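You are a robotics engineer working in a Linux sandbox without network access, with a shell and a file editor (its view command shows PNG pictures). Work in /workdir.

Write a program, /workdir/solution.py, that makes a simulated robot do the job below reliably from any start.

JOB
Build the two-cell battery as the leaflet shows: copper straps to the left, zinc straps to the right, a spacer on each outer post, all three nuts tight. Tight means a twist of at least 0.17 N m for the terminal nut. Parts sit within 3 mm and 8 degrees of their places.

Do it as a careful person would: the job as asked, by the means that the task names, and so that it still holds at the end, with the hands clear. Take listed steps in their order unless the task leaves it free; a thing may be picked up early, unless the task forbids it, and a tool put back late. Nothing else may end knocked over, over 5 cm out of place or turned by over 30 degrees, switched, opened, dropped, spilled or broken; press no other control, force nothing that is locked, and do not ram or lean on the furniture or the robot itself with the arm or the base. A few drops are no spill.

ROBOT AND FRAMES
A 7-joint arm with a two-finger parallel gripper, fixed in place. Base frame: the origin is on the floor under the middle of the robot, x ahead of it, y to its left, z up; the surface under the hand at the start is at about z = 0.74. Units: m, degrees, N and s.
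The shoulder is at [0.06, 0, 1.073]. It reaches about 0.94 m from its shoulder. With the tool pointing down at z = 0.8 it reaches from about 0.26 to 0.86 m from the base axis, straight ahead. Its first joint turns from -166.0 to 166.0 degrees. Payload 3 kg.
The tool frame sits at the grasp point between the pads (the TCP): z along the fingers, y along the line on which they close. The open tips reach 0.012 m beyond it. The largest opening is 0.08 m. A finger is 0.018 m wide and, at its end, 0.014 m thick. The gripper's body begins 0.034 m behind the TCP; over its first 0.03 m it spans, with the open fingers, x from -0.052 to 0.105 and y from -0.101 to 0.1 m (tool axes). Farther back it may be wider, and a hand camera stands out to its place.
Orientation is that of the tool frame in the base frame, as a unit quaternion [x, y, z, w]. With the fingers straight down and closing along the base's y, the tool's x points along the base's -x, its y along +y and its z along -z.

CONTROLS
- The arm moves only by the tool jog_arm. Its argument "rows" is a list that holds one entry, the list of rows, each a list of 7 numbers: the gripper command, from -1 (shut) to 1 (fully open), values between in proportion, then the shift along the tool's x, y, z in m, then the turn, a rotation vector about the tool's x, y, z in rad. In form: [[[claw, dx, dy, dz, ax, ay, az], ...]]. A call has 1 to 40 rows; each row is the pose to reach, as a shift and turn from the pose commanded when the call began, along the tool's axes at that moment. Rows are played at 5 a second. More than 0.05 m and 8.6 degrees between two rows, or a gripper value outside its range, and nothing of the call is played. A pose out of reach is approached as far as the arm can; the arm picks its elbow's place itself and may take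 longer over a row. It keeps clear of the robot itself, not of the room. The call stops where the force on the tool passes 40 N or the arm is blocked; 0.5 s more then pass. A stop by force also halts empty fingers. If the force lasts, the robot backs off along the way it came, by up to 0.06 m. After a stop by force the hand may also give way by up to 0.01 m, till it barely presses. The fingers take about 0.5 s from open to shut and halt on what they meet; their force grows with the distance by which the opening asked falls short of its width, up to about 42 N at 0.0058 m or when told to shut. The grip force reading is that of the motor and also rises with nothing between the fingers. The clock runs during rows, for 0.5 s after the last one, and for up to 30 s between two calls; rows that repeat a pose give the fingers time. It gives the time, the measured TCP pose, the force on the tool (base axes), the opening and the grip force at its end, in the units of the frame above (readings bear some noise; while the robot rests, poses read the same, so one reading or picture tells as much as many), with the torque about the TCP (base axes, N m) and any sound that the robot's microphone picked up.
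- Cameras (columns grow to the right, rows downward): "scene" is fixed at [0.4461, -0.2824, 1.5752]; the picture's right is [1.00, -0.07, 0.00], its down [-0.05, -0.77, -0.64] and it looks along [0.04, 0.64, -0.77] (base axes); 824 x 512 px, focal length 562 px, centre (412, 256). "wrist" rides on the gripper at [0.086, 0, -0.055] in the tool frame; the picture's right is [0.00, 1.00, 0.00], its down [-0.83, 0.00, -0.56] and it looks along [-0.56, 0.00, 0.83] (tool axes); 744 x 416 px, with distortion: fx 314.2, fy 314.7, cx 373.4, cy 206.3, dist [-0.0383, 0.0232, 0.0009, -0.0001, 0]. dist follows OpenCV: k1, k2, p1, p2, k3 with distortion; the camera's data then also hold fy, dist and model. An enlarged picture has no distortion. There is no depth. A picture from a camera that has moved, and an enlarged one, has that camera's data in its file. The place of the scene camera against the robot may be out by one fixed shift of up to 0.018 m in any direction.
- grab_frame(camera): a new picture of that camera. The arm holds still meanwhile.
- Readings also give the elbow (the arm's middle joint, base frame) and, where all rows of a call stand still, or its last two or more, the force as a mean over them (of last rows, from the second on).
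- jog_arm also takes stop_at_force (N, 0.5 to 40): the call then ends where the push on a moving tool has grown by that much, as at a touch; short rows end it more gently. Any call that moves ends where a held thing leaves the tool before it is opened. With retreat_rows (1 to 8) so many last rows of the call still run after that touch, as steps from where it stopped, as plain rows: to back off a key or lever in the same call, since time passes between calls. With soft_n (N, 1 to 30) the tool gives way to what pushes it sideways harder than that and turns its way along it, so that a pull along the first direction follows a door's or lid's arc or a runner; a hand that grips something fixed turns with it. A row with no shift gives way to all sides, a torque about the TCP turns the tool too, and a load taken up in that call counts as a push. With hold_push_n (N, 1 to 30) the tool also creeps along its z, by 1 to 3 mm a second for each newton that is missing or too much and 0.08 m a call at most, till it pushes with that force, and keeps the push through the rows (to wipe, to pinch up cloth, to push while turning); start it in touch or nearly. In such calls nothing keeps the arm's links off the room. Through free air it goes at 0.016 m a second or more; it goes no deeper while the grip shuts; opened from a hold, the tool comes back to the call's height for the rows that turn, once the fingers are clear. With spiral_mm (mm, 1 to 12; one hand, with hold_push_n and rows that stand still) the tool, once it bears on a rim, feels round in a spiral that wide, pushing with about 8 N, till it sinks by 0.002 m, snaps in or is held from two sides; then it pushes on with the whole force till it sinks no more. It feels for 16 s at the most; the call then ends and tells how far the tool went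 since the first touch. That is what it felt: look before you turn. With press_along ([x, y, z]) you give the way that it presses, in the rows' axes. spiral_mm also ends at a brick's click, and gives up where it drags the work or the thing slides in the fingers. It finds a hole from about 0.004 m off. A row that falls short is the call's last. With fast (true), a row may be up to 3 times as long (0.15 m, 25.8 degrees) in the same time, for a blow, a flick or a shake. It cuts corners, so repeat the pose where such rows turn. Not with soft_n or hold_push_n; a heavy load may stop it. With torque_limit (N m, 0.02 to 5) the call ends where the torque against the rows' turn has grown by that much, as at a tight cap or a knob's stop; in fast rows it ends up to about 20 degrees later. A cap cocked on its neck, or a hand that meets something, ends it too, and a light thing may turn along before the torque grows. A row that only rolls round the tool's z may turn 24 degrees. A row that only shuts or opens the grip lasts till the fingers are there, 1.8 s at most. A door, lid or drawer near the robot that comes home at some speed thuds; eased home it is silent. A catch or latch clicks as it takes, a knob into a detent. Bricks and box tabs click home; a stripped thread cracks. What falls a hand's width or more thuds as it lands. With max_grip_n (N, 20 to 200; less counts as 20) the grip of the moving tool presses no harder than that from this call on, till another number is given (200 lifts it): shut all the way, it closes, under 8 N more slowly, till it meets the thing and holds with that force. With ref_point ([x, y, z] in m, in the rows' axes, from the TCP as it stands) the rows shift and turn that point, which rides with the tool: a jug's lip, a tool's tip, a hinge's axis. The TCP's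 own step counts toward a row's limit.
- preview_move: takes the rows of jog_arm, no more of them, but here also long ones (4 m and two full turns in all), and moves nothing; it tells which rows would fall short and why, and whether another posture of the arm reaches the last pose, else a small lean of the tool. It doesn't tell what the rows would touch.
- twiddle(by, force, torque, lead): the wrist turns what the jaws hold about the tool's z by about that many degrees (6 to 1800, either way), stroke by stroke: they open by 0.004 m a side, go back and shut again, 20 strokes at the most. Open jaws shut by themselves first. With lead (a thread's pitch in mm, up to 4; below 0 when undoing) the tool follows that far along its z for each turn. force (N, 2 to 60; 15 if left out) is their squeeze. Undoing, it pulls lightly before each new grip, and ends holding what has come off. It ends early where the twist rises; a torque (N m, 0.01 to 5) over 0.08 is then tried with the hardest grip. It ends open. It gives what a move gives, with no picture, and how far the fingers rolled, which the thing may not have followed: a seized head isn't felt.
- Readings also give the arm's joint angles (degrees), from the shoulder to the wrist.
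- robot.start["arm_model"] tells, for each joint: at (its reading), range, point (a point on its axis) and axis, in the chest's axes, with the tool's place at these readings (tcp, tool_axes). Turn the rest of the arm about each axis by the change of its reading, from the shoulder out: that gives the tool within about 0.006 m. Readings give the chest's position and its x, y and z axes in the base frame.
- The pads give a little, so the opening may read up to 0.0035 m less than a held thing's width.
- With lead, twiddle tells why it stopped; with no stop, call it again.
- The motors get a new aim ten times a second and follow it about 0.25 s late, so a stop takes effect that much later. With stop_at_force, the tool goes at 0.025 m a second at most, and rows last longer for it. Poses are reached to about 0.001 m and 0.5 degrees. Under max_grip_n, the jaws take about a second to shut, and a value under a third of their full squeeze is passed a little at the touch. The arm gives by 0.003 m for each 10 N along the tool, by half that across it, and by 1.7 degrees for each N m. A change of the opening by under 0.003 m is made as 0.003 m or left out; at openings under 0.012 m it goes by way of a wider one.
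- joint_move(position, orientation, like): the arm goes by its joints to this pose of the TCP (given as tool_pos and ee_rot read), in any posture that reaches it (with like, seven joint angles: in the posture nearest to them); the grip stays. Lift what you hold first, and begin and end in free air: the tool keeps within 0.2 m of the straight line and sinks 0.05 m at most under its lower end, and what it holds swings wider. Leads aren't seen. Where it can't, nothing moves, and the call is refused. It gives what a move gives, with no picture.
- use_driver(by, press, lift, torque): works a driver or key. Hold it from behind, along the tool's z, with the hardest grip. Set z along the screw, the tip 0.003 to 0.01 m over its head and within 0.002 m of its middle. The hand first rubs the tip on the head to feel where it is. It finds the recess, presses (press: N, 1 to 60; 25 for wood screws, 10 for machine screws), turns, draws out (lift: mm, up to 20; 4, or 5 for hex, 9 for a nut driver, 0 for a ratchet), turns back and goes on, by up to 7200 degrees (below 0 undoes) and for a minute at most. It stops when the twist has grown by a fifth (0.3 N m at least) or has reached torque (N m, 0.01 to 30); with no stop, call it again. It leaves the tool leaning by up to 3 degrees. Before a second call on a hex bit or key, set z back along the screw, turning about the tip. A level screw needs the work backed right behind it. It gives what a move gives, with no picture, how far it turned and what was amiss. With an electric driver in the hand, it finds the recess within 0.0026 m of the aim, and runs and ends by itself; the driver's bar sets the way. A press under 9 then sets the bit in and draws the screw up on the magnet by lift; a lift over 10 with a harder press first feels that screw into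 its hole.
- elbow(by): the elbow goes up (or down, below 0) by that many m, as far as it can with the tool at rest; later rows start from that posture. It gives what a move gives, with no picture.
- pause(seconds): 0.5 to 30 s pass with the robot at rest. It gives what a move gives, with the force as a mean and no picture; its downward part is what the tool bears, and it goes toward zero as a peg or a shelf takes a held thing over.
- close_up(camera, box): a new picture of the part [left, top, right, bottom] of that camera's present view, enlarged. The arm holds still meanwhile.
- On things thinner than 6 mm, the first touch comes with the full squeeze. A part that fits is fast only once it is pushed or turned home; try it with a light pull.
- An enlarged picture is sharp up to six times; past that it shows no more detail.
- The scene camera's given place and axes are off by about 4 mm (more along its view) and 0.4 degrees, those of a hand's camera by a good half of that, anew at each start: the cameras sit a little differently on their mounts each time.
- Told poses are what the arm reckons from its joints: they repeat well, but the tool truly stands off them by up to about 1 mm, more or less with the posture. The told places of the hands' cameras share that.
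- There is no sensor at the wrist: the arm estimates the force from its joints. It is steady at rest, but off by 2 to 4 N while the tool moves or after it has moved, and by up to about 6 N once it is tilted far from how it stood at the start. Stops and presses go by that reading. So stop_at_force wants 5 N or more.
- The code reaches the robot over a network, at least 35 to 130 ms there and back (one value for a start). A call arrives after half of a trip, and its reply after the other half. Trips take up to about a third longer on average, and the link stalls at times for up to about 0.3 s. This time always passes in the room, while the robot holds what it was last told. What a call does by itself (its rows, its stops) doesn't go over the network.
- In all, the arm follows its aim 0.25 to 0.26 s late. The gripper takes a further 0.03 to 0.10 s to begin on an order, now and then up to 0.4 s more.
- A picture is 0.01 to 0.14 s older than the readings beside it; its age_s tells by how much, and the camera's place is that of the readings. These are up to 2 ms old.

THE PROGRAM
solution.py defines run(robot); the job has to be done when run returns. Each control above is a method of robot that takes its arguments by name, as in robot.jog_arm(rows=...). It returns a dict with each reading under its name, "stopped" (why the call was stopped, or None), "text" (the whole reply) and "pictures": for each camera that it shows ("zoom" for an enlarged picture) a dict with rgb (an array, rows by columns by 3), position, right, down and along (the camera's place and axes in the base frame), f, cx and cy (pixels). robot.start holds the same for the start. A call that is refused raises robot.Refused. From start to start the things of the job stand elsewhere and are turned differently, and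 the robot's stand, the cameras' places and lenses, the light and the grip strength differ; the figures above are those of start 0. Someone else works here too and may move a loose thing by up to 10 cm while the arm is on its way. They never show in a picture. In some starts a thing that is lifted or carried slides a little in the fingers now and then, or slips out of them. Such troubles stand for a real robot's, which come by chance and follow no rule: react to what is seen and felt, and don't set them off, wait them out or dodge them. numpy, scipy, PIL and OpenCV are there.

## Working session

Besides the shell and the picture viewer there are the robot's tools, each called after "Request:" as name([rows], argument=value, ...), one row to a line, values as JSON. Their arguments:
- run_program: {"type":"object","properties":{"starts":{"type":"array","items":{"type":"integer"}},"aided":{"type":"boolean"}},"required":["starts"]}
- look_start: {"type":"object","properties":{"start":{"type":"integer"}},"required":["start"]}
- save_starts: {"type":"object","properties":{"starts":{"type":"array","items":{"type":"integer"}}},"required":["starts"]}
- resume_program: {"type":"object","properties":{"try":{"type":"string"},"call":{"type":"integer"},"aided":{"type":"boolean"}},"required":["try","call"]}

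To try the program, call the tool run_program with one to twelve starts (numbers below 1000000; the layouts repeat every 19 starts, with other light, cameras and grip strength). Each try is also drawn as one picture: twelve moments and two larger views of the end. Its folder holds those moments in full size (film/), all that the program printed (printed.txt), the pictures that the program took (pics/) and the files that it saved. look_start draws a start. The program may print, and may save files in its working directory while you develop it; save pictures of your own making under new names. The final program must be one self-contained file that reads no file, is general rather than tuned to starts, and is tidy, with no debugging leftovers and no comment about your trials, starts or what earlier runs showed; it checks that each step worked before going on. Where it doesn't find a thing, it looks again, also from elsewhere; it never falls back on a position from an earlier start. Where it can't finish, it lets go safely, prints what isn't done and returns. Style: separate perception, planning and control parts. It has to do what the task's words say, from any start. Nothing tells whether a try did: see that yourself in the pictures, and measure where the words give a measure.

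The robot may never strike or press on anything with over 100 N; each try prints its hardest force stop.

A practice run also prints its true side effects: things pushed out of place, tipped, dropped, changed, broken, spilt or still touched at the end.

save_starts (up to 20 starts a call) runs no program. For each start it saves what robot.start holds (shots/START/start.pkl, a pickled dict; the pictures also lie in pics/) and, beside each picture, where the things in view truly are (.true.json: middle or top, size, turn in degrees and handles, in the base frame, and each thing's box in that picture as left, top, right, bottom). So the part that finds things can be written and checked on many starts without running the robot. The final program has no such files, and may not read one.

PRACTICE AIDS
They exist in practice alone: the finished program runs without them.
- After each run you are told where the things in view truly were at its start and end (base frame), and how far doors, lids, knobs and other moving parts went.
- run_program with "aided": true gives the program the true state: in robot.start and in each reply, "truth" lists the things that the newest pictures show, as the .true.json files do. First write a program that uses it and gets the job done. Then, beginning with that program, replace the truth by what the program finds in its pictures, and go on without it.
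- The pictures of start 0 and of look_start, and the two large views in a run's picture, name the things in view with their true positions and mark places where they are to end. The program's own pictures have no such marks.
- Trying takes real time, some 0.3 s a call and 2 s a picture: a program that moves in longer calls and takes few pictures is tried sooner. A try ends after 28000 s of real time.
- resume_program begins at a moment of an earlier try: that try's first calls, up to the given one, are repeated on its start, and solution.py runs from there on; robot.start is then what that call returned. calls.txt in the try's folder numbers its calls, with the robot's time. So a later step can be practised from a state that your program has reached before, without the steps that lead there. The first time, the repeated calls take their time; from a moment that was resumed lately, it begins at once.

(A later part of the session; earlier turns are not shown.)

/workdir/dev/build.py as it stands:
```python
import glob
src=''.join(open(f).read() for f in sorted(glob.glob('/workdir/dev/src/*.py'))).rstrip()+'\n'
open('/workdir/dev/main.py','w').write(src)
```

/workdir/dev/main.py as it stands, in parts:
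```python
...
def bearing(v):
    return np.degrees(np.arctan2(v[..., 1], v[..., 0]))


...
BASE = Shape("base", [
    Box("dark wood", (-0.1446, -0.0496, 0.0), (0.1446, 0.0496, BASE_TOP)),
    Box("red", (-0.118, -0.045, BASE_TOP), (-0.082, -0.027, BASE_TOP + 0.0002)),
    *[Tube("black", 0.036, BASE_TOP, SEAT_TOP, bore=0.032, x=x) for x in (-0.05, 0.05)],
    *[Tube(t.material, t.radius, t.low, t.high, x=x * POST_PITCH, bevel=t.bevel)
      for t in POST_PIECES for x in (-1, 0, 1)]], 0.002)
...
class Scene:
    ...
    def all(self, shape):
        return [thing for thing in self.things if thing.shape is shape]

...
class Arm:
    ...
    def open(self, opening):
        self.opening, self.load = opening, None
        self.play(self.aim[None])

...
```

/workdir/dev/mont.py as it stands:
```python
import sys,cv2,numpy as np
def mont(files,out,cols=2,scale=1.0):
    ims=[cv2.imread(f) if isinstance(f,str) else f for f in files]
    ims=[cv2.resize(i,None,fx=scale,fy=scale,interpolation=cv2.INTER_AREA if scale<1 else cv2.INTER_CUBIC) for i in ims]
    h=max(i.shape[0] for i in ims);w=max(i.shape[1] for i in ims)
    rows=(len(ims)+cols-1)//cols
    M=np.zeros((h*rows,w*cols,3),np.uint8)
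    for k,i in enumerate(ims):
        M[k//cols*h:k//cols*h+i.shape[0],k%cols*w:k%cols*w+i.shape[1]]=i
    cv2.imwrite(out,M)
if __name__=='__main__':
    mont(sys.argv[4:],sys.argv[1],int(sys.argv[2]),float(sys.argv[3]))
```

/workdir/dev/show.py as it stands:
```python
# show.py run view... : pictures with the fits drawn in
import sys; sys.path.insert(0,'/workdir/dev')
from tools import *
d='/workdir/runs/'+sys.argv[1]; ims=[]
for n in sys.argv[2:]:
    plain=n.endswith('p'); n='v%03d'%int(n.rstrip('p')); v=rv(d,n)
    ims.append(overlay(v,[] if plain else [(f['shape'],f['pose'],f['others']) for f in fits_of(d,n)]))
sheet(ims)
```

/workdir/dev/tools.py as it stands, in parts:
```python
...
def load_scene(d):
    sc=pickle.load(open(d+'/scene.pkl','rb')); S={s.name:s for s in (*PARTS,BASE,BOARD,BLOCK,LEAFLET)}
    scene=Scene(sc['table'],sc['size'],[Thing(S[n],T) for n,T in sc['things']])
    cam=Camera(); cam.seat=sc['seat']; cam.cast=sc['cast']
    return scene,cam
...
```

Request:
run_program(starts=[97,99,101,103,105,108], aided=true)

```text
start 97: the program ran to its end; ended at 1297 s after 400 calls; force stops 0; side effects: none; picture: runs/022_start97/film.png
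truly, at the start (base frame, m): battery jar middle [0.191, 0.472, 0.769], turned 12.0 degrees; copper sleeve middle [0.402, 0.591, 0.785], turned -10.0 degrees; porous pot middle [0.525, 0.171, 0.781], turned 120.0 degrees; zinc rod middle [0.699, 0.228, 0.797], turned -46.0 degrees; spacer washer middle [0.474, 0.137, 0.758], turned -45.0 degrees; battery jar middle [0.276, 0.224, 0.769], turned -133.0 degrees; copper sleeve middle [0.264, 0.375, 0.785], turned 36.0 degrees; porous pot middle [0.579, 0.078, 0.781], turned -73.0 degrees; zinc rod middle [0.737, 0.264, 0.797], turned -46.0 degrees; spacer washer middle [0.509, 0.102, 0.758], turned -45.0 degrees; terminal nut middle [0.351, 0.327, 0.747], turned -33.0 degrees; terminal nut middle [0.298, 0.287, 0.747], turned -140.0 degrees; terminal nut middle [0.371, 0.135, 0.747], turned -72.0 degrees; weight tray middle [0.113, 0.707, 0.907], turned -45.0 degrees; safety spectacles middle [-0.04, 0.609, 0.924], turned -55.0 degrees
truly, at the end (base frame, m): battery jar middle [0.565, 0.239, 0.781], turned -14.0 degrees; copper sleeve middle [0.552, 0.252, 0.801], turned -45.0 degrees; porous pot middle [0.494, 0.31, 0.797], turned -165.0 degrees; zinc rod middle [0.583, 0.221, 0.813], turned -46.0 degrees; spacer washer middle [0.6, 0.204, 0.844], turned -30.0 degrees; battery jar middle [0.494, 0.31, 0.781], turned -118.0 degrees; copper sleeve middle [0.482, 0.322, 0.801], turned -45.0 degrees; porous pot middle [0.564, 0.239, 0.797], turned -128.0 degrees; zinc rod middle [0.512, 0.291, 0.813], turned -46.0 degrees; spacer washer middle [0.459, 0.345, 0.848], turned 0.0 degrees; terminal nut middle [0.6, 0.204, 0.857], turned -58.0 degrees; terminal nut middle [0.529, 0.275, 0.857], turned 177.0 degrees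; terminal nut middle [0.458, 0.345, 0.857], turned -55.0 degrees; rod block middle [0.717, 0.247, 0.76], turned -46.0 degrees; parts board middle [0.438, 0.172, 0.748], turned -45.0 degrees; leaflet middle [0.747, 0.506, 0.873], turned -51.0 degrees
The battery is built and its three nuts are tight.
real 1578 cpu 71 s 377 MB sim 1297.1

start 99: the program ran to its end; ended at 1640 s after 533 calls; force stops 0; side effects: none; picture: runs/022_start99/film.png
truly, at the start (base frame, m): battery jar middle [0.544, 0.6, 0.769], turned -121.0 degrees; copper sleeve middle [0.308, 0.706, 0.785], turned 94.0 degrees; porous pot middle [0.779, 0.419, 0.781], turned -122.0 degrees; zinc rod middle [0.694, 0.298, 0.797], turned -53.0 degrees; spacer washer middle [0.54, 0.29, 0.758], turned -44.0 degrees; battery jar middle [0.26, 0.55, 0.769], turned -156.0 degrees; copper sleeve middle [0.439, 0.689, 0.785], turned 51.0 degrees; porous pot middle [0.578, 0.112, 0.781], turned 173.0 degrees; zinc rod middle [0.736, 0.329, 0.797], turned -53.0 degrees; spacer washer middle [0.575, 0.255, 0.758], turned -44.0 degrees; terminal nut middle [0.36, 0.514, 0.747], turned -112.0 degrees; terminal nut middle [0.407, 0.476, 0.747], turned -3.0 degrees; terminal nut middle [0.482, 0.261, 0.747], turned -69.0 degrees; safety spectacles middle [-0.005, 0.786, 0.924], turned -55.0 degrees; 20 g calibration weight middle [0.162, 0.87, 0.916], turned -45.0 degrees; 50 g calibration weight middle [0.14, 0.892, 0.92], turned -45.0 degrees
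truly, at the end (base frame, m): battery jar middle [0.599, 0.416, 0.781], turned -105.0 degrees; copper sleeve middle [0.516, 0.498, 0.801], turned -45.0 degrees; porous pot middle [0.6, 0.416, 0.797], turned -30.0 degrees; zinc rod middle [0.547, 0.468, 0.813], turned -46.0 degrees; spacer washer middle [0.635, 0.381, 0.844], turned -14.0 degrees; battery jar middle [0.529, 0.486, 0.781], turned -170.0 degrees; copper sleeve middle [0.587, 0.428, 0.801], turned -45.0 degrees; porous pot middle [0.528, 0.486, 0.797], turned -112.0 degrees; zinc rod middle [0.619, 0.397, 0.813], turned -46.0 degrees; spacer washer middle [0.493, 0.522, 0.848], turned -3.0 degrees; terminal nut middle [0.564, 0.451, 0.857], turned -127.0 degrees; terminal nut middle [0.635, 0.381, 0.857], turned -6.0 degrees; terminal nut middle [0.493, 0.522, 0.857], turned -10.0 degrees; rod block middle [0.714, 0.314, 0.76], turned -53.0 degrees; parts board middle [0.504, 0.325, 0.748], turned -44.0 degrees; leaflet middle [0.719, 0.749, 0.873], turned -53.0 degrees
truly, parts that move: lab balance tare button slides from 0 (shut) to 2 (open) mm: -0 at the start, -0 to -0 on the way, -0 at the end
The battery is built and its three nuts are tight.
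real 1905 cpu 72 s 352 MB sim 1640.0

start 101: the program ran to its end; ended at 1383 s after 402 calls; force stops 0; side effects: none; picture: runs/022_start101/film.png
truly, at the start (base frame, m): battery jar middle [0.198, 0.365, 0.769], turned -110.0 degrees; copper sleeve middle [0.231, 0.586, 0.785], turned 165.0 degrees; porous pot middle [0.66, 0.279, 0.781], turned 150.0 degrees; zinc rod middle [0.7, 0.158, 0.797], turned -55.0 degrees; spacer washer middle [0.496, 0.166, 0.758], turned -52.0 degrees; battery jar middle [0.158, 0.473, 0.769], turned 156.0 degrees; copper sleeve middle [0.356, 0.425, 0.785], turned 75.0 degrees; porous pot middle [0.633, 0.022, 0.781], turned -48.0 degrees; zinc rod middle [0.742, 0.188, 0.797], turned -55.0 degrees; spacer washer middle [0.527, 0.127, 0.758], turned -52.0 degrees; terminal nut middle [0.273, 0.32, 0.747], turned 125.0 degrees; terminal nut middle [0.377, 0.132, 0.747], turned 106.0 degrees; terminal nut middle [0.435, 0.234, 0.755], turned -42.0 degrees; parts board middle [0.465, 0.206, 0.748], turned -52.0 degrees
truly, at the end (base frame, m): battery jar middle [0.529, 0.275, 0.781], turned -122.0 degrees; copper sleeve middle [0.516, 0.286, 0.801], turned -46.0 degrees; porous pot middle [0.529, 0.276, 0.797], turned 135.0 degrees; zinc rod middle [0.548, 0.256, 0.813], turned -46.0 degrees; spacer washer middle [0.564, 0.239, 0.844], turned -23.0 degrees; battery jar middle [0.458, 0.346, 0.781], turned -158.0 degrees; copper sleeve middle [0.446, 0.358, 0.801], turned -45.0 degrees; porous pot middle [0.459, 0.345, 0.797], turned 42.0 degrees; zinc rod middle [0.477, 0.327, 0.813], turned -46.0 degrees; spacer washer middle [0.424, 0.38, 0.848], turned -8.0 degrees; terminal nut middle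 [0.423, 0.38, 0.857], turned 145.0 degrees; terminal nut middle [0.494, 0.31, 0.857], turned 135.0 degrees; terminal nut middle [0.564, 0.239, 0.857], turned -6.0 degrees; parts board middle [0.465, 0.206, 0.748], turned -52.0 degrees; rod block middle [0.72, 0.174, 0.76], turned -55.0 degrees; leaflet middle [0.669, 0.526, 0.873], turned -42.0 degrees
The battery is built and its three nuts are tight.
real 1723 cpu 69 s 368 MB sim 1382.7

start 103: the program ran to its end; ended at 1615 s after 529 calls; force stops 0; side effects: none; picture: runs/022_start103/film.png
truly, at the start (base frame, m): battery jar middle [0.519, 0.064, 0.769], turned -161.0 degrees; copper sleeve middle [0.311, 0.467, 0.785], turned -21.0 degrees; porous pot middle [0.619, 0.371, 0.781], turned -59.0 degrees; zinc rod middle [0.714, 0.219, 0.797], turned -82.0 degrees; spacer washer middle [0.529, 0.215, 0.758], turned -51.0 degrees; battery jar middle [0.177, 0.488, 0.769], turned 104.0 degrees; copper sleeve middle [0.324, 0.626, 0.785], turned -57.0 degrees; porous pot middle [0.658, 0.035, 0.781], turned 167.0 degrees; zinc rod middle [0.765, 0.225, 0.797], turned -82.0 degrees; spacer washer middle [0.56, 0.176, 0.758], turned -51.0 degrees; terminal nut middle [0.349, 0.272, 0.747], turned -166.0 degrees; terminal nut middle [0.407, 0.227, 0.747], turned 134.0 degrees; terminal nut middle [0.421, 0.167, 0.747], turned -68.0 degrees; parts board middle [0.497, 0.254, 0.748], turned -51.0 degrees
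truly, at the end (base frame, m): battery jar middle [0.564, 0.31, 0.781], turned -101.0 degrees; copper sleeve middle [0.482, 0.392, 0.801], turned -45.0 degrees; porous pot middle [0.565, 0.31, 0.797], turned 16.0 degrees; zinc rod middle [0.512, 0.362, 0.813], turned -45.0 degrees; spacer washer middle [0.599, 0.275, 0.844], turned -10.0 degrees; battery jar middle [0.493, 0.38, 0.781], turned -31.0 degrees; copper sleeve middle [0.551, 0.323, 0.801], turned -45.0 degrees; porous pot middle [0.494, 0.381, 0.797], turned -103.0 degrees; zinc rod middle [0.583, 0.291, 0.813], turned -45.0 degrees; spacer washer middle [0.459, 0.415, 0.848], turned -7.0 degrees; terminal nut middle [0.529, 0.345, 0.857], turned -150.0 degrees; terminal nut middle [0.458, 0.416, 0.857], turned 169.0 degrees; terminal nut middle [0.6, 0.275, 0.857], turned -45.0 degrees; parts board middle [0.497, 0.254, 0.748], turned -51.0 degrees; rod block middle [0.739, 0.223, 0.76], turned -82.0 degrees; leaflet middle [0.756, 0.53, 0.873], turned -49.0 degrees
truly, parts that move: lab balance side door slides from 0 (shut) to 108 (open) mm: 0 at the start, 0 to 0 on the way, 0 at the end
The battery is built and its three nuts are tight.
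real 1969 cpu 67 s 363 MB sim 1614.8

start 105: the program ran to its end; ended at 784 s after 283 calls; force stops 0; side effects: none; picture: runs/022_start105/film.png
truly, at the start (base frame, m): battery jar middle [0.406, 0.521, 0.769], turned 126.0 degrees; copper sleeve middle [0.197, 0.369, 0.785], turned 79.0 degrees; porous pot middle [0.531, 0.405, 0.781], turned 37.0 degrees; zinc rod middle [0.718, 0.153, 0.797], turned -42.0 degrees; spacer washer middle [0.477, 0.199, 0.758], turned -48.0 degrees; battery jar middle [0.115, 0.462, 0.769], turned 111.0 degrees; copper sleeve middle [0.291, 0.598, 0.785], turned 30.0 degrees; porous pot middle [0.456, 0.1, 0.781], turned 112.0 degrees; zinc rod middle [0.753, 0.191, 0.797], turned -42.0 degrees; spacer washer middle [0.51, 0.162, 0.758], turned -48.0 degrees; terminal nut middle [0.37, 0.199, 0.747], turned 124.0 degrees; terminal nut middle [0.379, 0.311, 0.755], turned -179.0 degrees; terminal nut middle [0.294, 0.328, 0.747], turned 163.0 degrees; parts board middle [0.444, 0.237, 0.748], turned -48.0 degrees
truly, at the end (base frame, m): battery jar middle [0.529, 0.275, 0.781], turned 37.0 degrees; copper sleeve middle [0.197, 0.369, 0.785], turned 79.0 degrees; porous pot middle [0.42, 0.543, 0.781], turned -54.0 degrees; zinc rod middle [0.709, 0.202, 0.797], turned -165.0 degrees; spacer washer middle [0.477, 0.199, 0.758], turned -48.0 degrees; battery jar middle [0.458, 0.346, 0.781], turned -39.0 degrees; copper sleeve middle [0.6, -0.005, 0.785], turned -90.0 degrees; porous pot middle [0.296, 0.529, 0.781], turned 157.0 degrees; zinc rod middle [0.687, 0.147, 0.797], turned -118.0 degrees; spacer washer middle [0.544, 0.447, 0.742], turned -48.0 degrees; terminal nut middle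 [0.37, 0.199, 0.747], turned 124.0 degrees; terminal nut middle [0.379, 0.311, 0.755], turned -179.0 degrees; terminal nut middle [0.294, 0.328, 0.747], turned 163.0 degrees; rod block middle [0.735, 0.173, 0.76], turned -42.0 degrees; leaflet middle [0.761, 0.497, 0.873], turned -37.0 degrees; parts board middle [0.444, 0.237, 0.748], turned -48.0 degrees
left jar: the jar is not where it should be
left copper sleeve: the zinc rod is not where it should be
left copper sleeve: the zinc rod is not where it should be
left copper sleeve: the zinc rod is not where it should be
left copper sleeve: the zinc rod is not where it should be
left copper sleeve: the zinc rod is not where it should be
left copper sleeve: the zinc rod is not where it should be
left copper sleeve: the zinc rod is not where it should be
Stopped: the left copper sleeve did not work out
Not done: left copper sleeve, right copper sleeve, left porous pot, right porous pot, left spacer, right spacer, left zinc rod, right zinc rod, left nut, middle nut, right nut
real 1001 cpu 167 s 390 MB sim 784.3

start 108: the program ran to its end; ended at 1331 s after 406 calls; force stops 0; side effects: none; picture: runs/022_start108/film.png
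truly, at the start (base frame, m): battery jar middle [0.103, 0.486, 0.769], turned 72.0 degrees; copper sleeve middle [0.418, 0.554, 0.785], turned 162.0 degrees; porous pot middle [0.493, 0.207, 0.781], turned 104.0 degrees; zinc rod middle [0.637, 0.289, 0.797], turned -28.0 degrees; spacer washer middle [0.334, 0.255, 0.758], turned -41.0 degrees; battery jar middle [0.226, 0.535, 0.769], turned 91.0 degrees; copper sleeve middle [0.336, 0.639, 0.785], turned 13.0 degrees; porous pot middle [0.442, 0.244, 0.781], turned -163.0 degrees; zinc rod middle [0.662, 0.335, 0.797], turned -28.0 degrees; spacer washer middle [0.371, 0.222, 0.758], turned -41.0 degrees; terminal nut middle [0.289, 0.393, 0.747], turned 110.0 degrees; terminal nut middle [0.244, 0.341, 0.755], turned 68.0 degrees; terminal nut middle [0.338, 0.349, 0.747], turned -163.0 degrees; safety spectacles middle [-0.146, 0.715, 0.924], turned -55.0 degrees; weight tray middle [0.007, 0.813, 0.907], turned -45.0 degrees; lab balance tare button middle [0.124, 0.888, 0.961], slid to -0.0 (shut 0.0, open 0.002)
truly, at the end (base frame, m): battery jar middle [0.387, 0.416, 0.781], turned 42.0 degrees; copper sleeve middle [0.446, 0.357, 0.801], turned -45.0 degrees; porous pot middle [0.459, 0.346, 0.797], turned 150.0 degrees; zinc rod middle [0.477, 0.327, 0.813], turned -46.0 degrees; spacer washer middle [0.494, 0.31, 0.844], turned -28.0 degrees; battery jar middle [0.458, 0.345, 0.781], turned 91.0 degrees; copper sleeve middle [0.375, 0.428, 0.801], turned -45.0 degrees; porous pot middle [0.389, 0.417, 0.797], turned -133.0 degrees; zinc rod middle [0.406, 0.398, 0.813], turned -45.0 degrees; spacer washer middle [0.352, 0.451, 0.848], turned 0.0 degrees; terminal nut middle [0.423, 0.381,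 0.857], turned 171.0 degrees; terminal nut middle [0.352, 0.451, 0.857], turned 41.0 degrees; terminal nut middle [0.493, 0.31, 0.857], turned 76.0 degrees; rod block middle [0.649, 0.312, 0.76], turned -28.0 degrees; parts board middle [0.296, 0.288, 0.748], turned -41.0 degrees; leaflet middle [0.654, 0.574, 0.873], turned -48.0 degrees
truly, parts that move: lab balance tare button slides from 0 (shut) to 2 (open) mm: -0 at the start, -0 to -0 on the way, -0 at the end; lab balance side door slides from 0 (shut) to 108 (open) mm: 0 at the start, 0 to 0 on the way, 0 at the end
The battery is built and its three nuts are tight.
real 1540 cpu 72 s 419 MB sim 1330.8
```

```bash
cd /workdir; grep -nE "^(==|!!|INJECT)|STOP" runs/022_start105/log.txt | cut -c1-210; sed -n 14,45p runs/022_start105/log.txt | cut -c1-260
```

```text
30:== left jar direct cost 1.9 depth 0.0180 off 0.0000 tilt 0/0 roll 49/-56 r 0.63 at [0.407 0.522 0.74 ]  [real 132 cpu 32 s 368 MB]
34:!! left jar: the jar is not where it should be
56:== left jar direct cost 1.9 depth 0.0180 off 0.0000 tilt 0/0 roll 52/-56 r 0.47 at [0.117 0.463 0.741]  [real 173 cpu 43 s 368 MB]
84:== right jar direct cost 1.9 depth 0.0180 off 0.0000 tilt 0/0 roll 25/-45 r 0.68 at [0.499 0.518 0.741]  [real 248 cpu 45 s 368 MB]
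110:== left copper sleeve STAGE copper sleeve 0>0 cost 6.2 depth 0.0180 off 0.0000 tilt 0/0 roll 99/47 r 0.66 at [0.307 0.607 0.744]  [real 321 cpu 50 s 368 MB]
126:#84 jog n=15 {'stop_at_force': 8.0} t=230 p=[0.5997, -0.0221, 0.8046] F=[0.1, 1.7, 0.9] M=0.38 g=22 w=0.0486 j=[9, 26, -10, 129, 10, 26, -54] STOP stopped in row 12: the force on the tool changed by as much
132:== left copper sleeve STAGE porous pot 0>0 cost 6.2 depth 0.0180 off 0.0000 tilt 0/0 roll 46/39 r 0.41 at [0.457 0.102 0.741]  [real 377 cpu 53 s 368 MB]
148:#101 jog n=16 {'stop_at_force': 8.0} t=268 p=[0.2958, 0.5309, 0.817] F=[-0.1, 0.3, 1.0] M=0.19 g=22 w=0.0333 j=[50, 30, 15, 120, -14, 32, -29] STOP stopped in row 12: the force on the tool changed by as muc
155:== left copper sleeve STAGE porous pot 0>0 cost 6.3 depth 0.0180 off 0.0000 tilt 0/0 roll 154/49 r 0.62 at [0.533 0.406 0.74 ]  [real 426 cpu 57 s 368 MB]
170:#117 jog n=16 {'stop_at_force': 8.0} t=306 p=[0.4199, 0.5436, 0.8166] F=[-0.3, -0.2, 0.8] M=0.32 g=22 w=0.0330 j=[42, 39, 15, 103, -15, 40, -39] STOP stopped in row 13: the force on the tool changed by as m
177:== left copper sleeve STAGE spacer 0>0 cost 8.6 depth 0.0035 off 0.0000 tilt 0/0 roll 70/47 r 0.48 at [0.511 0.164 0.757]  [real 475 cpu 62 s 368 MB]
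191:#133 jog n=15 {'stop_at_force': 8.0} t=345 p=[0.544, 0.4471, 0.7522] F=[-0.3, -0.7, 1.3] M=0.25 g=28 w=0.0189 j=[33, 48, 10, 98, -12, 36, -40] STOP stopped in row 12: the force on the tool changed by as muc
197:== left copper sleeve STAGE zinc rod 0>90 cost 29.4 depth 0.0152 off 0.0099 tilt 45/45 roll 33/121 r 0.65 at [0.7   0.171 0.745]  [real 519 cpu 67 s 368 MB]
210:#148 jog n=16 {'stop_at_force': 8.0} t=384 p=[0.4825, 0.0954, 0.7563] F=[0.5, -0.1, 1.0] M=0.21 g=28 w=0.0134 j=[29, 26, -7, 143, -104, 39, -10] STOP stopped in row 12: the force on the tool changed by as m
216:== left copper sleeve STAGE copper sleeve 0>0 cost 6.2 depth 0.0180 off 0.0000 tilt 0/0 roll 47/42 r 0.54 at [ 0.6   -0.021  0.74 ]  [real 565 cpu 71 s 368 MB]
229:#163 jog n=15 {'stop_at_force': 8.0} t=423 p=[0.6557, 0.0334, 0.8044] F=[0.6, -0.6, 0.2] M=0.37 g=22 w=0.0486 j=[14, 33, -10, 117, 10, 31, -48] STOP stopped in row 12: the force on the tool changed by as mu
235:== left copper sleeve STAGE zinc rod 0>0 cost 6.2 depth 0.0180 off 0.0000 tilt 0/0 roll 121/47 r 0.71 at [0.735 0.21  0.745]  [real 612 cpu 76 s 368 MB]
255:== left copper sleeve STAGE zinc rod 90>0 cost 15.4 depth 0.0452 off 0.0099 tilt 45/45 roll 125/-87 r 0.45 at [0.555 0.025 0.747]  [real 661 cpu 81 s 368 MB]
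278:== left copper sleeve STAGE copper sleeve 0>0 cost 6.2 depth 0.0180 off 0.0000 tilt 0/0 roll 42/47 r 0.60 at [0.655 0.033 0.74 ]  [real 716 cpu 85 s 368 MB]
292:#214 jog n=15 {'stop_at_force': 8.0} t=551 p=[0.6007, -0.0215, 0.8041] F=[-1.0, 0.6, 0.6] M=0.19 g=22 w=0.0486 j=[-8, 26, 5, 128, -5, 26, -44] STOP stopped in row 13: the force on the tool changed by as muc
298:== left copper sleeve STAGE zinc rod 0>90 cost 29.1 depth 0.0455 off 0.0101 tilt 52/38 roll -90/125 r 0.71 at [0.735 0.208 0.745]  [real 758 cpu 91 s 368 MB]
303:!! left copper sleeve: the zinc rod is not where it should be
323:== left copper sleeve STAGE zinc rod 0>90 cost 29.4 depth 0.0455 off 0.0101 tilt 52/38 roll -92/125 r 0.71 at [0.734 0.21  0.747]  [real 789 cpu 100 s 389 MB]
328:!! left copper sleeve: the zinc rod is not where it should be
348:== left copper sleeve STAGE zinc rod 0>90 cost 29.4 depth 0.0455 off 0.0101 tilt 52/38 roll -92/125 r 0.71 at [0.734 0.21  0.746]  [real 824 cpu 113 s 389 MB]
353:!! left copper sleeve: the zinc rod is not where it should be
373:== left copper sleeve STAGE zinc rod 0>90 cost 29.4 depth 0.0455 off 0.0101 tilt 52/38 roll -93/125 r 0.71 at [0.734 0.21  0.747]  [real 860 cpu 126 s 390 MB]
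378:!! left copper sleeve: the zinc rod is not where it should be
398:== left copper sleeve STAGE zinc rod 0>90 cost 29.3 depth 0.0455 off 0.0101 tilt 52/38 roll -92/125 r 0.71 at [0.734 0.211 0.745]  [real 895 cpu 137 s 390 MB]
403:!! left copper sleeve: the zinc rod is not where it should be
423:== left copper sleeve STAGE zinc rod 0>90 cost 29.3 depth 0.0455 off 0.0101 tilt 52/38 roll -92/125 r 0.71 at [0.734 0.21  0.746]  [real 931 cpu 149 s 390 MB]
428:!! left copper sleeve: the zinc rod is not where it should be
448:== left copper sleeve STAGE zinc rod 0>90 cost 29.3 depth 0.0455 off 0.0101 tilt 52/38 roll -92/125 r 0.71 at [0.734 0.21  0.746]  [real 965 cpu 160 s 390 MB]
453:!! left copper sleeve: the zinc rod is not where it should be
473:!! Stopped: the left copper sleeve did not work out
476:!! Not done: left copper sleeve, right copper sleeve, left porous pot, right porous pot, left spacer, right spacer, left zinc rod, right zinc rod, left nut, middle nut, right nut
#14 look v006 f=311
  search base  q0.79 s3.5 [0.495 0.312 0.743] l0  | q0.77 s3.5 [0.495 0.312 0.742] l0 
#15 jog n=17  t=30 p=[0.4942, 0.3126, 0.9726] F=[-0.8, 0.3, 0.8] M=0.13 g=0 w=0.0800 j=[49, 5, -13, 128, 2, 47, 84]  
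#16 look v007 f=311
#17 jog n=16  t=34 p=[0.4948, 0.3124, 0.9721] F=[-0.1, 0.9, -1.4] M=0.12 g=0 w=0.0800 j=[43, 5, -8, 128, 1, 47, -1]  
#18 look v008 f=311
#19 jog n=16  t=38 p=[0.4948, 0.3121, 0.9725] F=[0.1, 0.3, -1.6] M=0.12 g=0 w=0.0800 j=[38, 5, -2, 128, 0, 47, -85]  
#20 look v009 f=311
  search rod block  q0.82 s4.0 [0.736 0.174 0.741] l0 TRUTH d=[0.9 1.0 0.5] tilt 0 | q0.82 s4.0 [0.736 0.174 0.741] l0 TRUTH d=[0.9 1.0 0.5] tilt 0
  search parts board  q0.70 s3.9 [0.444 0.239 0.741] l0 TRUTH d=[0.5 1.6 0.6] tilt 0 | q0.64 s3.9 [0.445 0.238 0.741] l0 TRUTH d=[0.7 1.4 0.8] tilt 0
  search copper sleeve  q0.76 s3.4 [0.306 0.609 0.742] l0 TRUTH d=[0.6 1.8 2.2] tilt 0 dyaw 1.5 | q0.78 s2.4 [0.201 0.388 0.741] l0 TRUTH d=[0.7 1.5 1.3] tilt 0 dyaw 1.1 | q0.49 s3.4 [0.307 0.609 0.741] l0 TRUTH d=[-1.8 11.3 1.0] tilt 0 dyaw -29.7 | q0.50 s2.2
  search porous pot  q0.90 s3.2 [0.457 0.102 0.741] l0 TRUTH d=[0.8 2.1 0.6] tilt 0 | q0.87 s4.0 [0.532 0.406 0.741] l0 TRUTH d=[0.8 0.6 0.8] tilt 0
  search zinc rod  q0.74 s3.3 [0.7   0.171 0.745] l0 TRUTH d=[1.1 0.9 0.8] tilt 0 dyaw -0.1 | q0.73 s3.1 [0.735 0.21  0.745] l0 TRUTH d=[1.1 1.4 0.5] tilt 0 dyaw 0.1
  search nut  q0.82 s3.4 [0.372 0.201 0.741] l0 TRUTH d=[1.8 1.6 1.0] tilt 0 | q0.82 s3.4 [0.372 0.201 0.741] l0 TRUTH d=[1.8 1.7 1.1] tilt 0 | q0.82 s3.4 [0.379 0.313 0.749] l0 TRUTH d=[0.3 2.2 0.6] tilt 0 | q0.82 s3.4 [0.379 0.313 0.749] l0 TRUTH d=[0.3 2.1 
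  search spacer  q0.80 s3.8 [0.511 0.164 0.757] l0 TRUTH d=[1.1 1.5 1.2] tilt 0 | q0.80 s4.0 [0.478 0.201 0.757] l0 TRUTH d=[0.9 2.2 0.9] tilt 0 | q0.57 s3.0 [0.534 0.221 0.75 ] l0 TRUTH d=[56.8 21.7 -6.4] tilt 0 | q0.56 s3.0 [0.534 0.22  0.75 ] l0 TRUTH d=[57
  search jar  q0.80 s1.5 [0.116 0.464 0.741] l0 TRUTH d=[1.4 1.9 1.2] tilt 0 | q0.73 s4.0 [0.407 0.522 0.74 ] l0 TRUTH d=[1.3 1.3 0.3] tilt 0
== left jar direct cost 1.9 depth 0.0180 off 0.0000 tilt 0/0 roll 49/-56 r 0.63 at [0.407 0.522 0.74 ]  [real 132 cpu 32 s 368 MB]
#21 jog n=16  t=67 p=[0.4076, 0.5226, 0.8477] F=[0.2, 1.2, 0.2] M=0.26 g=0 w=0.0800 j=[57, 31, 0, 110, 0, 39, -49]  
#22 look v010 f=650
  locate jar q0.03 s1.00 moved [2.3 4.6 0.2] rot [-0. -0.  0.] lean 0.0 TRUTH d=[-89.3 9.8 0.5] tilt 0
!! left jar: the jar is not where it should be
#23 jog n=1  t=68 p=[0.4079, 0.5224, 0.8474] F=[0.3, 1.4, 0.5] M=0.30 g=0 w=0.0800 j=[57, 31, 0, 110, 0, 39, -49]  
#24 jog n=10 {'stop_at_force': 8.0} t=71 p=[0.4074, 0.522, 0.8777] F=[-0.5, -0.4, -1.3] M=0.04 g=0 w=0.0800 j=[58, 28, -2, 110, 1, 42, -50]  
#25 jog n=19  t=75 p=[0.394, 0.5153, 0.979] F=[0.2, 1.5, 0.1] M=0.31 g=0 w=0.0800 j=[64, 27, -12, 93, 14, 78, 22]  
#26 look v011 f=311
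#27 jog n=16  t=79 p=[0.4141, 0.5095, 0.9797] F=[-0.5, -0.2, -0.5] M=0.27 g=0 w=0.0800 j=[64, 24, -4, 99, -15, 69, -50]  
#28 look v012 f=311
  locate rod block q0.92 s0.20 moved [-0.4 0.8 -0.0] rot [-0.  -0.1 -0.2] lean 0.0 
  locate parts board q0.67 s0.94 moved [0.6 0.1 -0.6] rot [ 0.1 -0.1  0.1] lean 0.1 TRUTH d=[1.1 1.7 0.1] tilt 0
  locate copper sleeve q0.78 s1.78 moved [0.9 -1.2 1.4] rot [-0.1 -0.   0.4] lean 0.2 TRUTH d=[1.6 0.4 3.6] tilt 0 dyaw 1.9
  locate copper sleeve q0.88 s0.64 moved [-3.7 -1.4 -6.3] rot [ 1.1  0.9 -1.1] lean 1.8 TRUTH d=[-3.5 0.0 -5.2] tilt 0 dyaw 0.1
  locate porous pot q0.00 s0.00 moved [0.0 0.0 0.0] rot [-0.1  0.2 -0. ] lean 0.0 TRUTH d=[0.8 2.1 0.6] tilt 0
```

```bash
cd /workdir; for s in 97 99 101 103 108; do python dev/nuts.py 022_start$s; grep -E "^(==|!!)" runs/022_start$s/log.txt | grep -vE "direct cost [0-3]\." | cut -c1-170; done; cat dev/nuts.py
```

```text
022_start97 
  left n 1160/7>853,-85 1035/9!>850,-40 16/2!>850,-55 
  middle 1160/7>853,129 1024/8!>850,-168 43/2!>850,177 
  right  1160/7>853,-107 1023/8!>850,-44 44/2!>850,-58
!! The battery is built and its three nuts are tight.
022_start99 
  left n 1150/7>853,-54 1013/8!>850,7 31/2!>850,-10 
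  middle 1150/7>853,-167 1025/9!>850,-112 44/2!>850,-127 
  right  1140/7>853,-37 1015/8!>850,10 54/2!>850,-6
!! The battery is built and its three nuts are tight.
022_start101 
  left n 1120/7>853,135 1060/8!>850,160 502/5!>850,145 
  middle 1120/7>853,128 1046/8!>850,151 331/7!>850,135 
  right  1160/7>853,-56 1023/8!>850,7 315/4!>850,-6
!! The battery is built and its three nuts are tight.
022_start103 
  left n 1160/7>853,119 1009/8!>850,-171 43/2!>850,169 
  middle 1160/7>853,160 1023/8!>850,-130 16/2!>850,-150 
  right  1150/7>853,-86 1010/8!>850,-28 2/2!>850,-45
!! The battery is built and its three nuts are tight.
022_start108 
  left n 1160/7>853,-6 1009/8!>850,62 265/5!>850,41 
  middle 1160/7>853,120 1009/8!>850,-173 32/2!>850,171 
  right  1160/7>853,21 1024/8!>850,91 2/2!>850,76
!! The battery is built and its three nuts are tight.
import sys,re,pickle,numpy as np
for r in sys.argv[1:]:
    d='/workdir/runs/'+r; L=open(d+'/log.txt').read().split('\n'); out=[]
    for i,l in enumerate(L):
        if l.startswith('== ') and ' nut' in l: out.append('\n  '+l[3:9])
        if ' twi ' in l:
            p=np.array(eval(re.search(r'p=(\[.*?\])',l).group(1)))
            v=next((re.search(r'look (v\d+)',x).group(1) for x in L[i:] if ' look ' in x),None)
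            tr=[t for t in pickle.load(open(f'{d}/{v}.pkl','rb'))['truth'] or [] if t['name']=='terminal nut'] if v else []
            t=min(tr,key=lambda t:np.linalg.norm(p-t['centre'])) if tr else None
            out.append('%s/%s%s%s>%s'%(re.search(r"rolled': (-?\d+)",l).group(1),re.search(r"strokes': (\d+)",l).group(1),'!' if 'asked for' in l else '?' if 'STOP' in l else '','H' if 'heard' in l else '',t and '%d,%.0f'%(1000*t['foot_top_z'][0],t['yaw'])))
    print(r,' '.join(out))
```

```bash
cd /workdir; python - <<'E'
import sys; sys.path.insert(0,'dev')
from tools import *
for d in sorted(glob.glob('runs/02[012]_*'))+sorted(glob.glob('runs/01[347]_*')):
    try: sc,_=load_scene(d)
    except Exception as e: continue
    b=sc.all(BASE)[0].pose
    l=[x for x in open(d+'/log.txt') if 'search base' in x][0]
    print(d[5:],'base yaw %.0f table %.0f'%(bearing(b[:3,0]),bearing(sc.table[:3,0])),l.strip()[12:120])
E
python dev/show.py 022_start105 7p 8p 2p 5p
```

```text
020_start59 base yaw -45 table 45  q0.74 s3.5 [0.528 0.276 0.74 ] l0  | q0.72 s3.5 [0.528 0.276 0.74 ] l0
020_start61 base yaw -45 table 45  q0.72 s3.4 [0.563 0.449 0.738] l0  | q0.70 s3.4 [0.563 0.449 0.738] l0
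020_start63 base yaw -45 table 45  q0.74 s3.5 [0.496 0.308 0.741] l0  | q0.72 s3.5 [0.496 0.308 0.741] l0
020_start65 base yaw -45 table 45  q0.74 s3.5 [0.53  0.344 0.743] l0  | q0.72 s3.5 [0.53  0.344 0.743] l0
020_start67 base yaw -45 table 45  q0.80 s3.5 [0.493 0.308 0.74 ] l0  | q0.78 s3.5 [0.493 0.308 0.74 ] l0
020_start68 base yaw -45 table 45  q0.71 s3.4 [0.491 0.452 0.741] l0  | q0.69 s3.4 [0.491 0.452 0.741] l0
021_start59 base yaw -45 table 45  q0.75 s3.5 [0.528 0.276 0.74 ] l0  | q0.73 s3.5 [0.528 0.276 0.74 ] l0
021_start61 base yaw -45 table 45  q0.74 s3.4 [0.563 0.449 0.738] l0  | q0.72 s3.4 [0.563 0.449 0.738] l0
021_start65 base yaw -45 table 45  q0.75 s3.5 [0.53  0.344 0.743] l0  | q0.73 s3.5 [0.53  0.344 0.743] l0
021_start67 base yaw -45 table 45  q0.80 s3.5 [0.493 0.308 0.74 ] l0  | q0.78 s3.5 [0.493 0.308 0.74 ] l0
021_start70 base yaw -45 table 45  q0.80 s3.5 [0.423 0.381 0.744] l0  | q0.78 s3.5 [0.423 0.381 0.744] l0  | q0.51 s3.3 [0.352 0.452 0.744] l0
021_start72 base yaw -45 table 45  q0.69 s3.3 [0.562 0.378 0.743] l0  | q0.67 s3.4 [0.562 0.378 0.743] l0
022_start101 base yaw -45 table 45  q0.72 s3.5 [0.495 0.312 0.74 ] l0  | q0.70 s3.5 [0.495 0.312 0.74 ] l0
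022_start103 base yaw -45 table 45  q0.77 s3.5 [0.529 0.342 0.738] l0  | q0.75 s3.5 [0.529 0.342 0.738] l0  | q0.48 s3.3 [0.6   0.272 0.739] l0
022_start105 base yaw -45 table 45  q0.79 s3.5 [0.495 0.312 0.743] l0  | q0.77 s3.5 [0.495 0.312 0.742] l0
022_start108 base yaw -45 table 44  q0.73 s3.5 [0.424 0.38  0.738] l0  | q0.71 s3.5 [0.424 0.38  0.738] l0
022_start97 base yaw -45 table 46  q0.63 s3.5 [0.531 0.279 0.735] l0  | q0.61 s3.5 [0.531 0.279 0.735] l0
022_start99 base yaw -45 table 45  q0.75 s3.3 [0.566 0.45  0.743] l0  | q0.72 s3.3 [0.566 0.45  0.743] l0
013_start38 base yaw -45 table 45  q0.80 s3.4 [0.566 0.312 0.742] l0  | q0.77 s3.4 [0.566 0.312 0.742] l0
013_start39 base yaw -45 table 45  q0.79 s3.4 [0.496 0.451 0.745] l0  | q0.77 s3.4 [0.496 0.451 0.745] l0
013_start43 base yaw -45 table 45  q0.72 s3.1 [0.598 0.486 0.742] l0  | q0.70 s3.1 [0.598 0.486 0.742] l0
013_start47 base yaw -45 table 45  q0.81 s3.3 [0.564 0.382 0.743] l0  | q0.78 s3.4 [0.564 0.382 0.743] l0
013_start50 base yaw -45 table 45  q0.70 s3.3 [0.493 0.525 0.74 ] l0  | q0.68 s3.3 [0.493 0.525 0.74 ] l0
013_start56 base yaw -45 table 46  q0.64 s3.2 [0.6   0.411 0.742] l0  | q0.62 s3.2 [0.6   0.411 0.742] l0
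014_start10 base yaw -45 table 45  q0.70 s3.5 [0.491 0.311 0.74 ] l0  | q0.68 s3.5 [0.492 0.311 0.74 ] l0
014_start2 base yaw -45 table 45  q0.72 s3.5 [0.532 0.275 0.744] l0  | q0.70 s3.5 [0.532 0.275 0.744] l0
014_start3 base yaw -45 table 45  q0.80 s3.5 [0.496 0.383 0.74 ] l0  | q0.78 s3.5 [0.496 0.383 0.74 ] l0  | q0.51 s3.4 [0.567 0.312 0.741] l0
014_start4 base yaw -45 table 45  q0.71 s3.4 [0.565 0.451 0.736] l0  | q0.69 s3.4 [0.565 0.451 0.736] l0
014_start6 base yaw -45 table 45  q0.84 s3.5 [0.496 0.31  0.739] l0  | q0.81 s3.5 [0.496 0.31  0.739] l0
014_start8 base yaw -45 table 45  q0.56 s3.5 [0.53  0.347 0.741] l0  | q0.55 s3.5 [0.53  0.347 0.741] l0
017_start40 base yaw -45 table 45  q0.77 s3.5 [0.527 0.276 0.739] l0  | q0.75 s3.5 [0.527 0.276 0.739] l0
017_start42 base yaw -45 table 45  q0.73 s3.4 [0.562 0.454 0.74 ] l0  | q0.71 s3.3 [0.562 0.454 0.74 ] l0
017_start45 base yaw -135 table -45  q0.79 s3.5 [ 0.346 -0.459  0.74 ] l0  | q0.77 s3.5 [ 0.346 -0.459  0.74 ] l0
017_start49 base yaw -45 table 45  q0.64 s3.5 [0.494 0.45  0.735] l0  | q0.62 s3.5 [0.494 0.45  0.735] l0
017_start52 base yaw -45 table 44  q0.76 s3.3 [0.493 0.521 0.741] l0  | q0.74 s3.3 [0.493 0.521 0.741] l0
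017_start55 base yaw -45 table 44  q0.63 s3.2 [0.529 0.487 0.746] l0  | q0.61 s3.3 [0.529 0.487 0.746] l0
```

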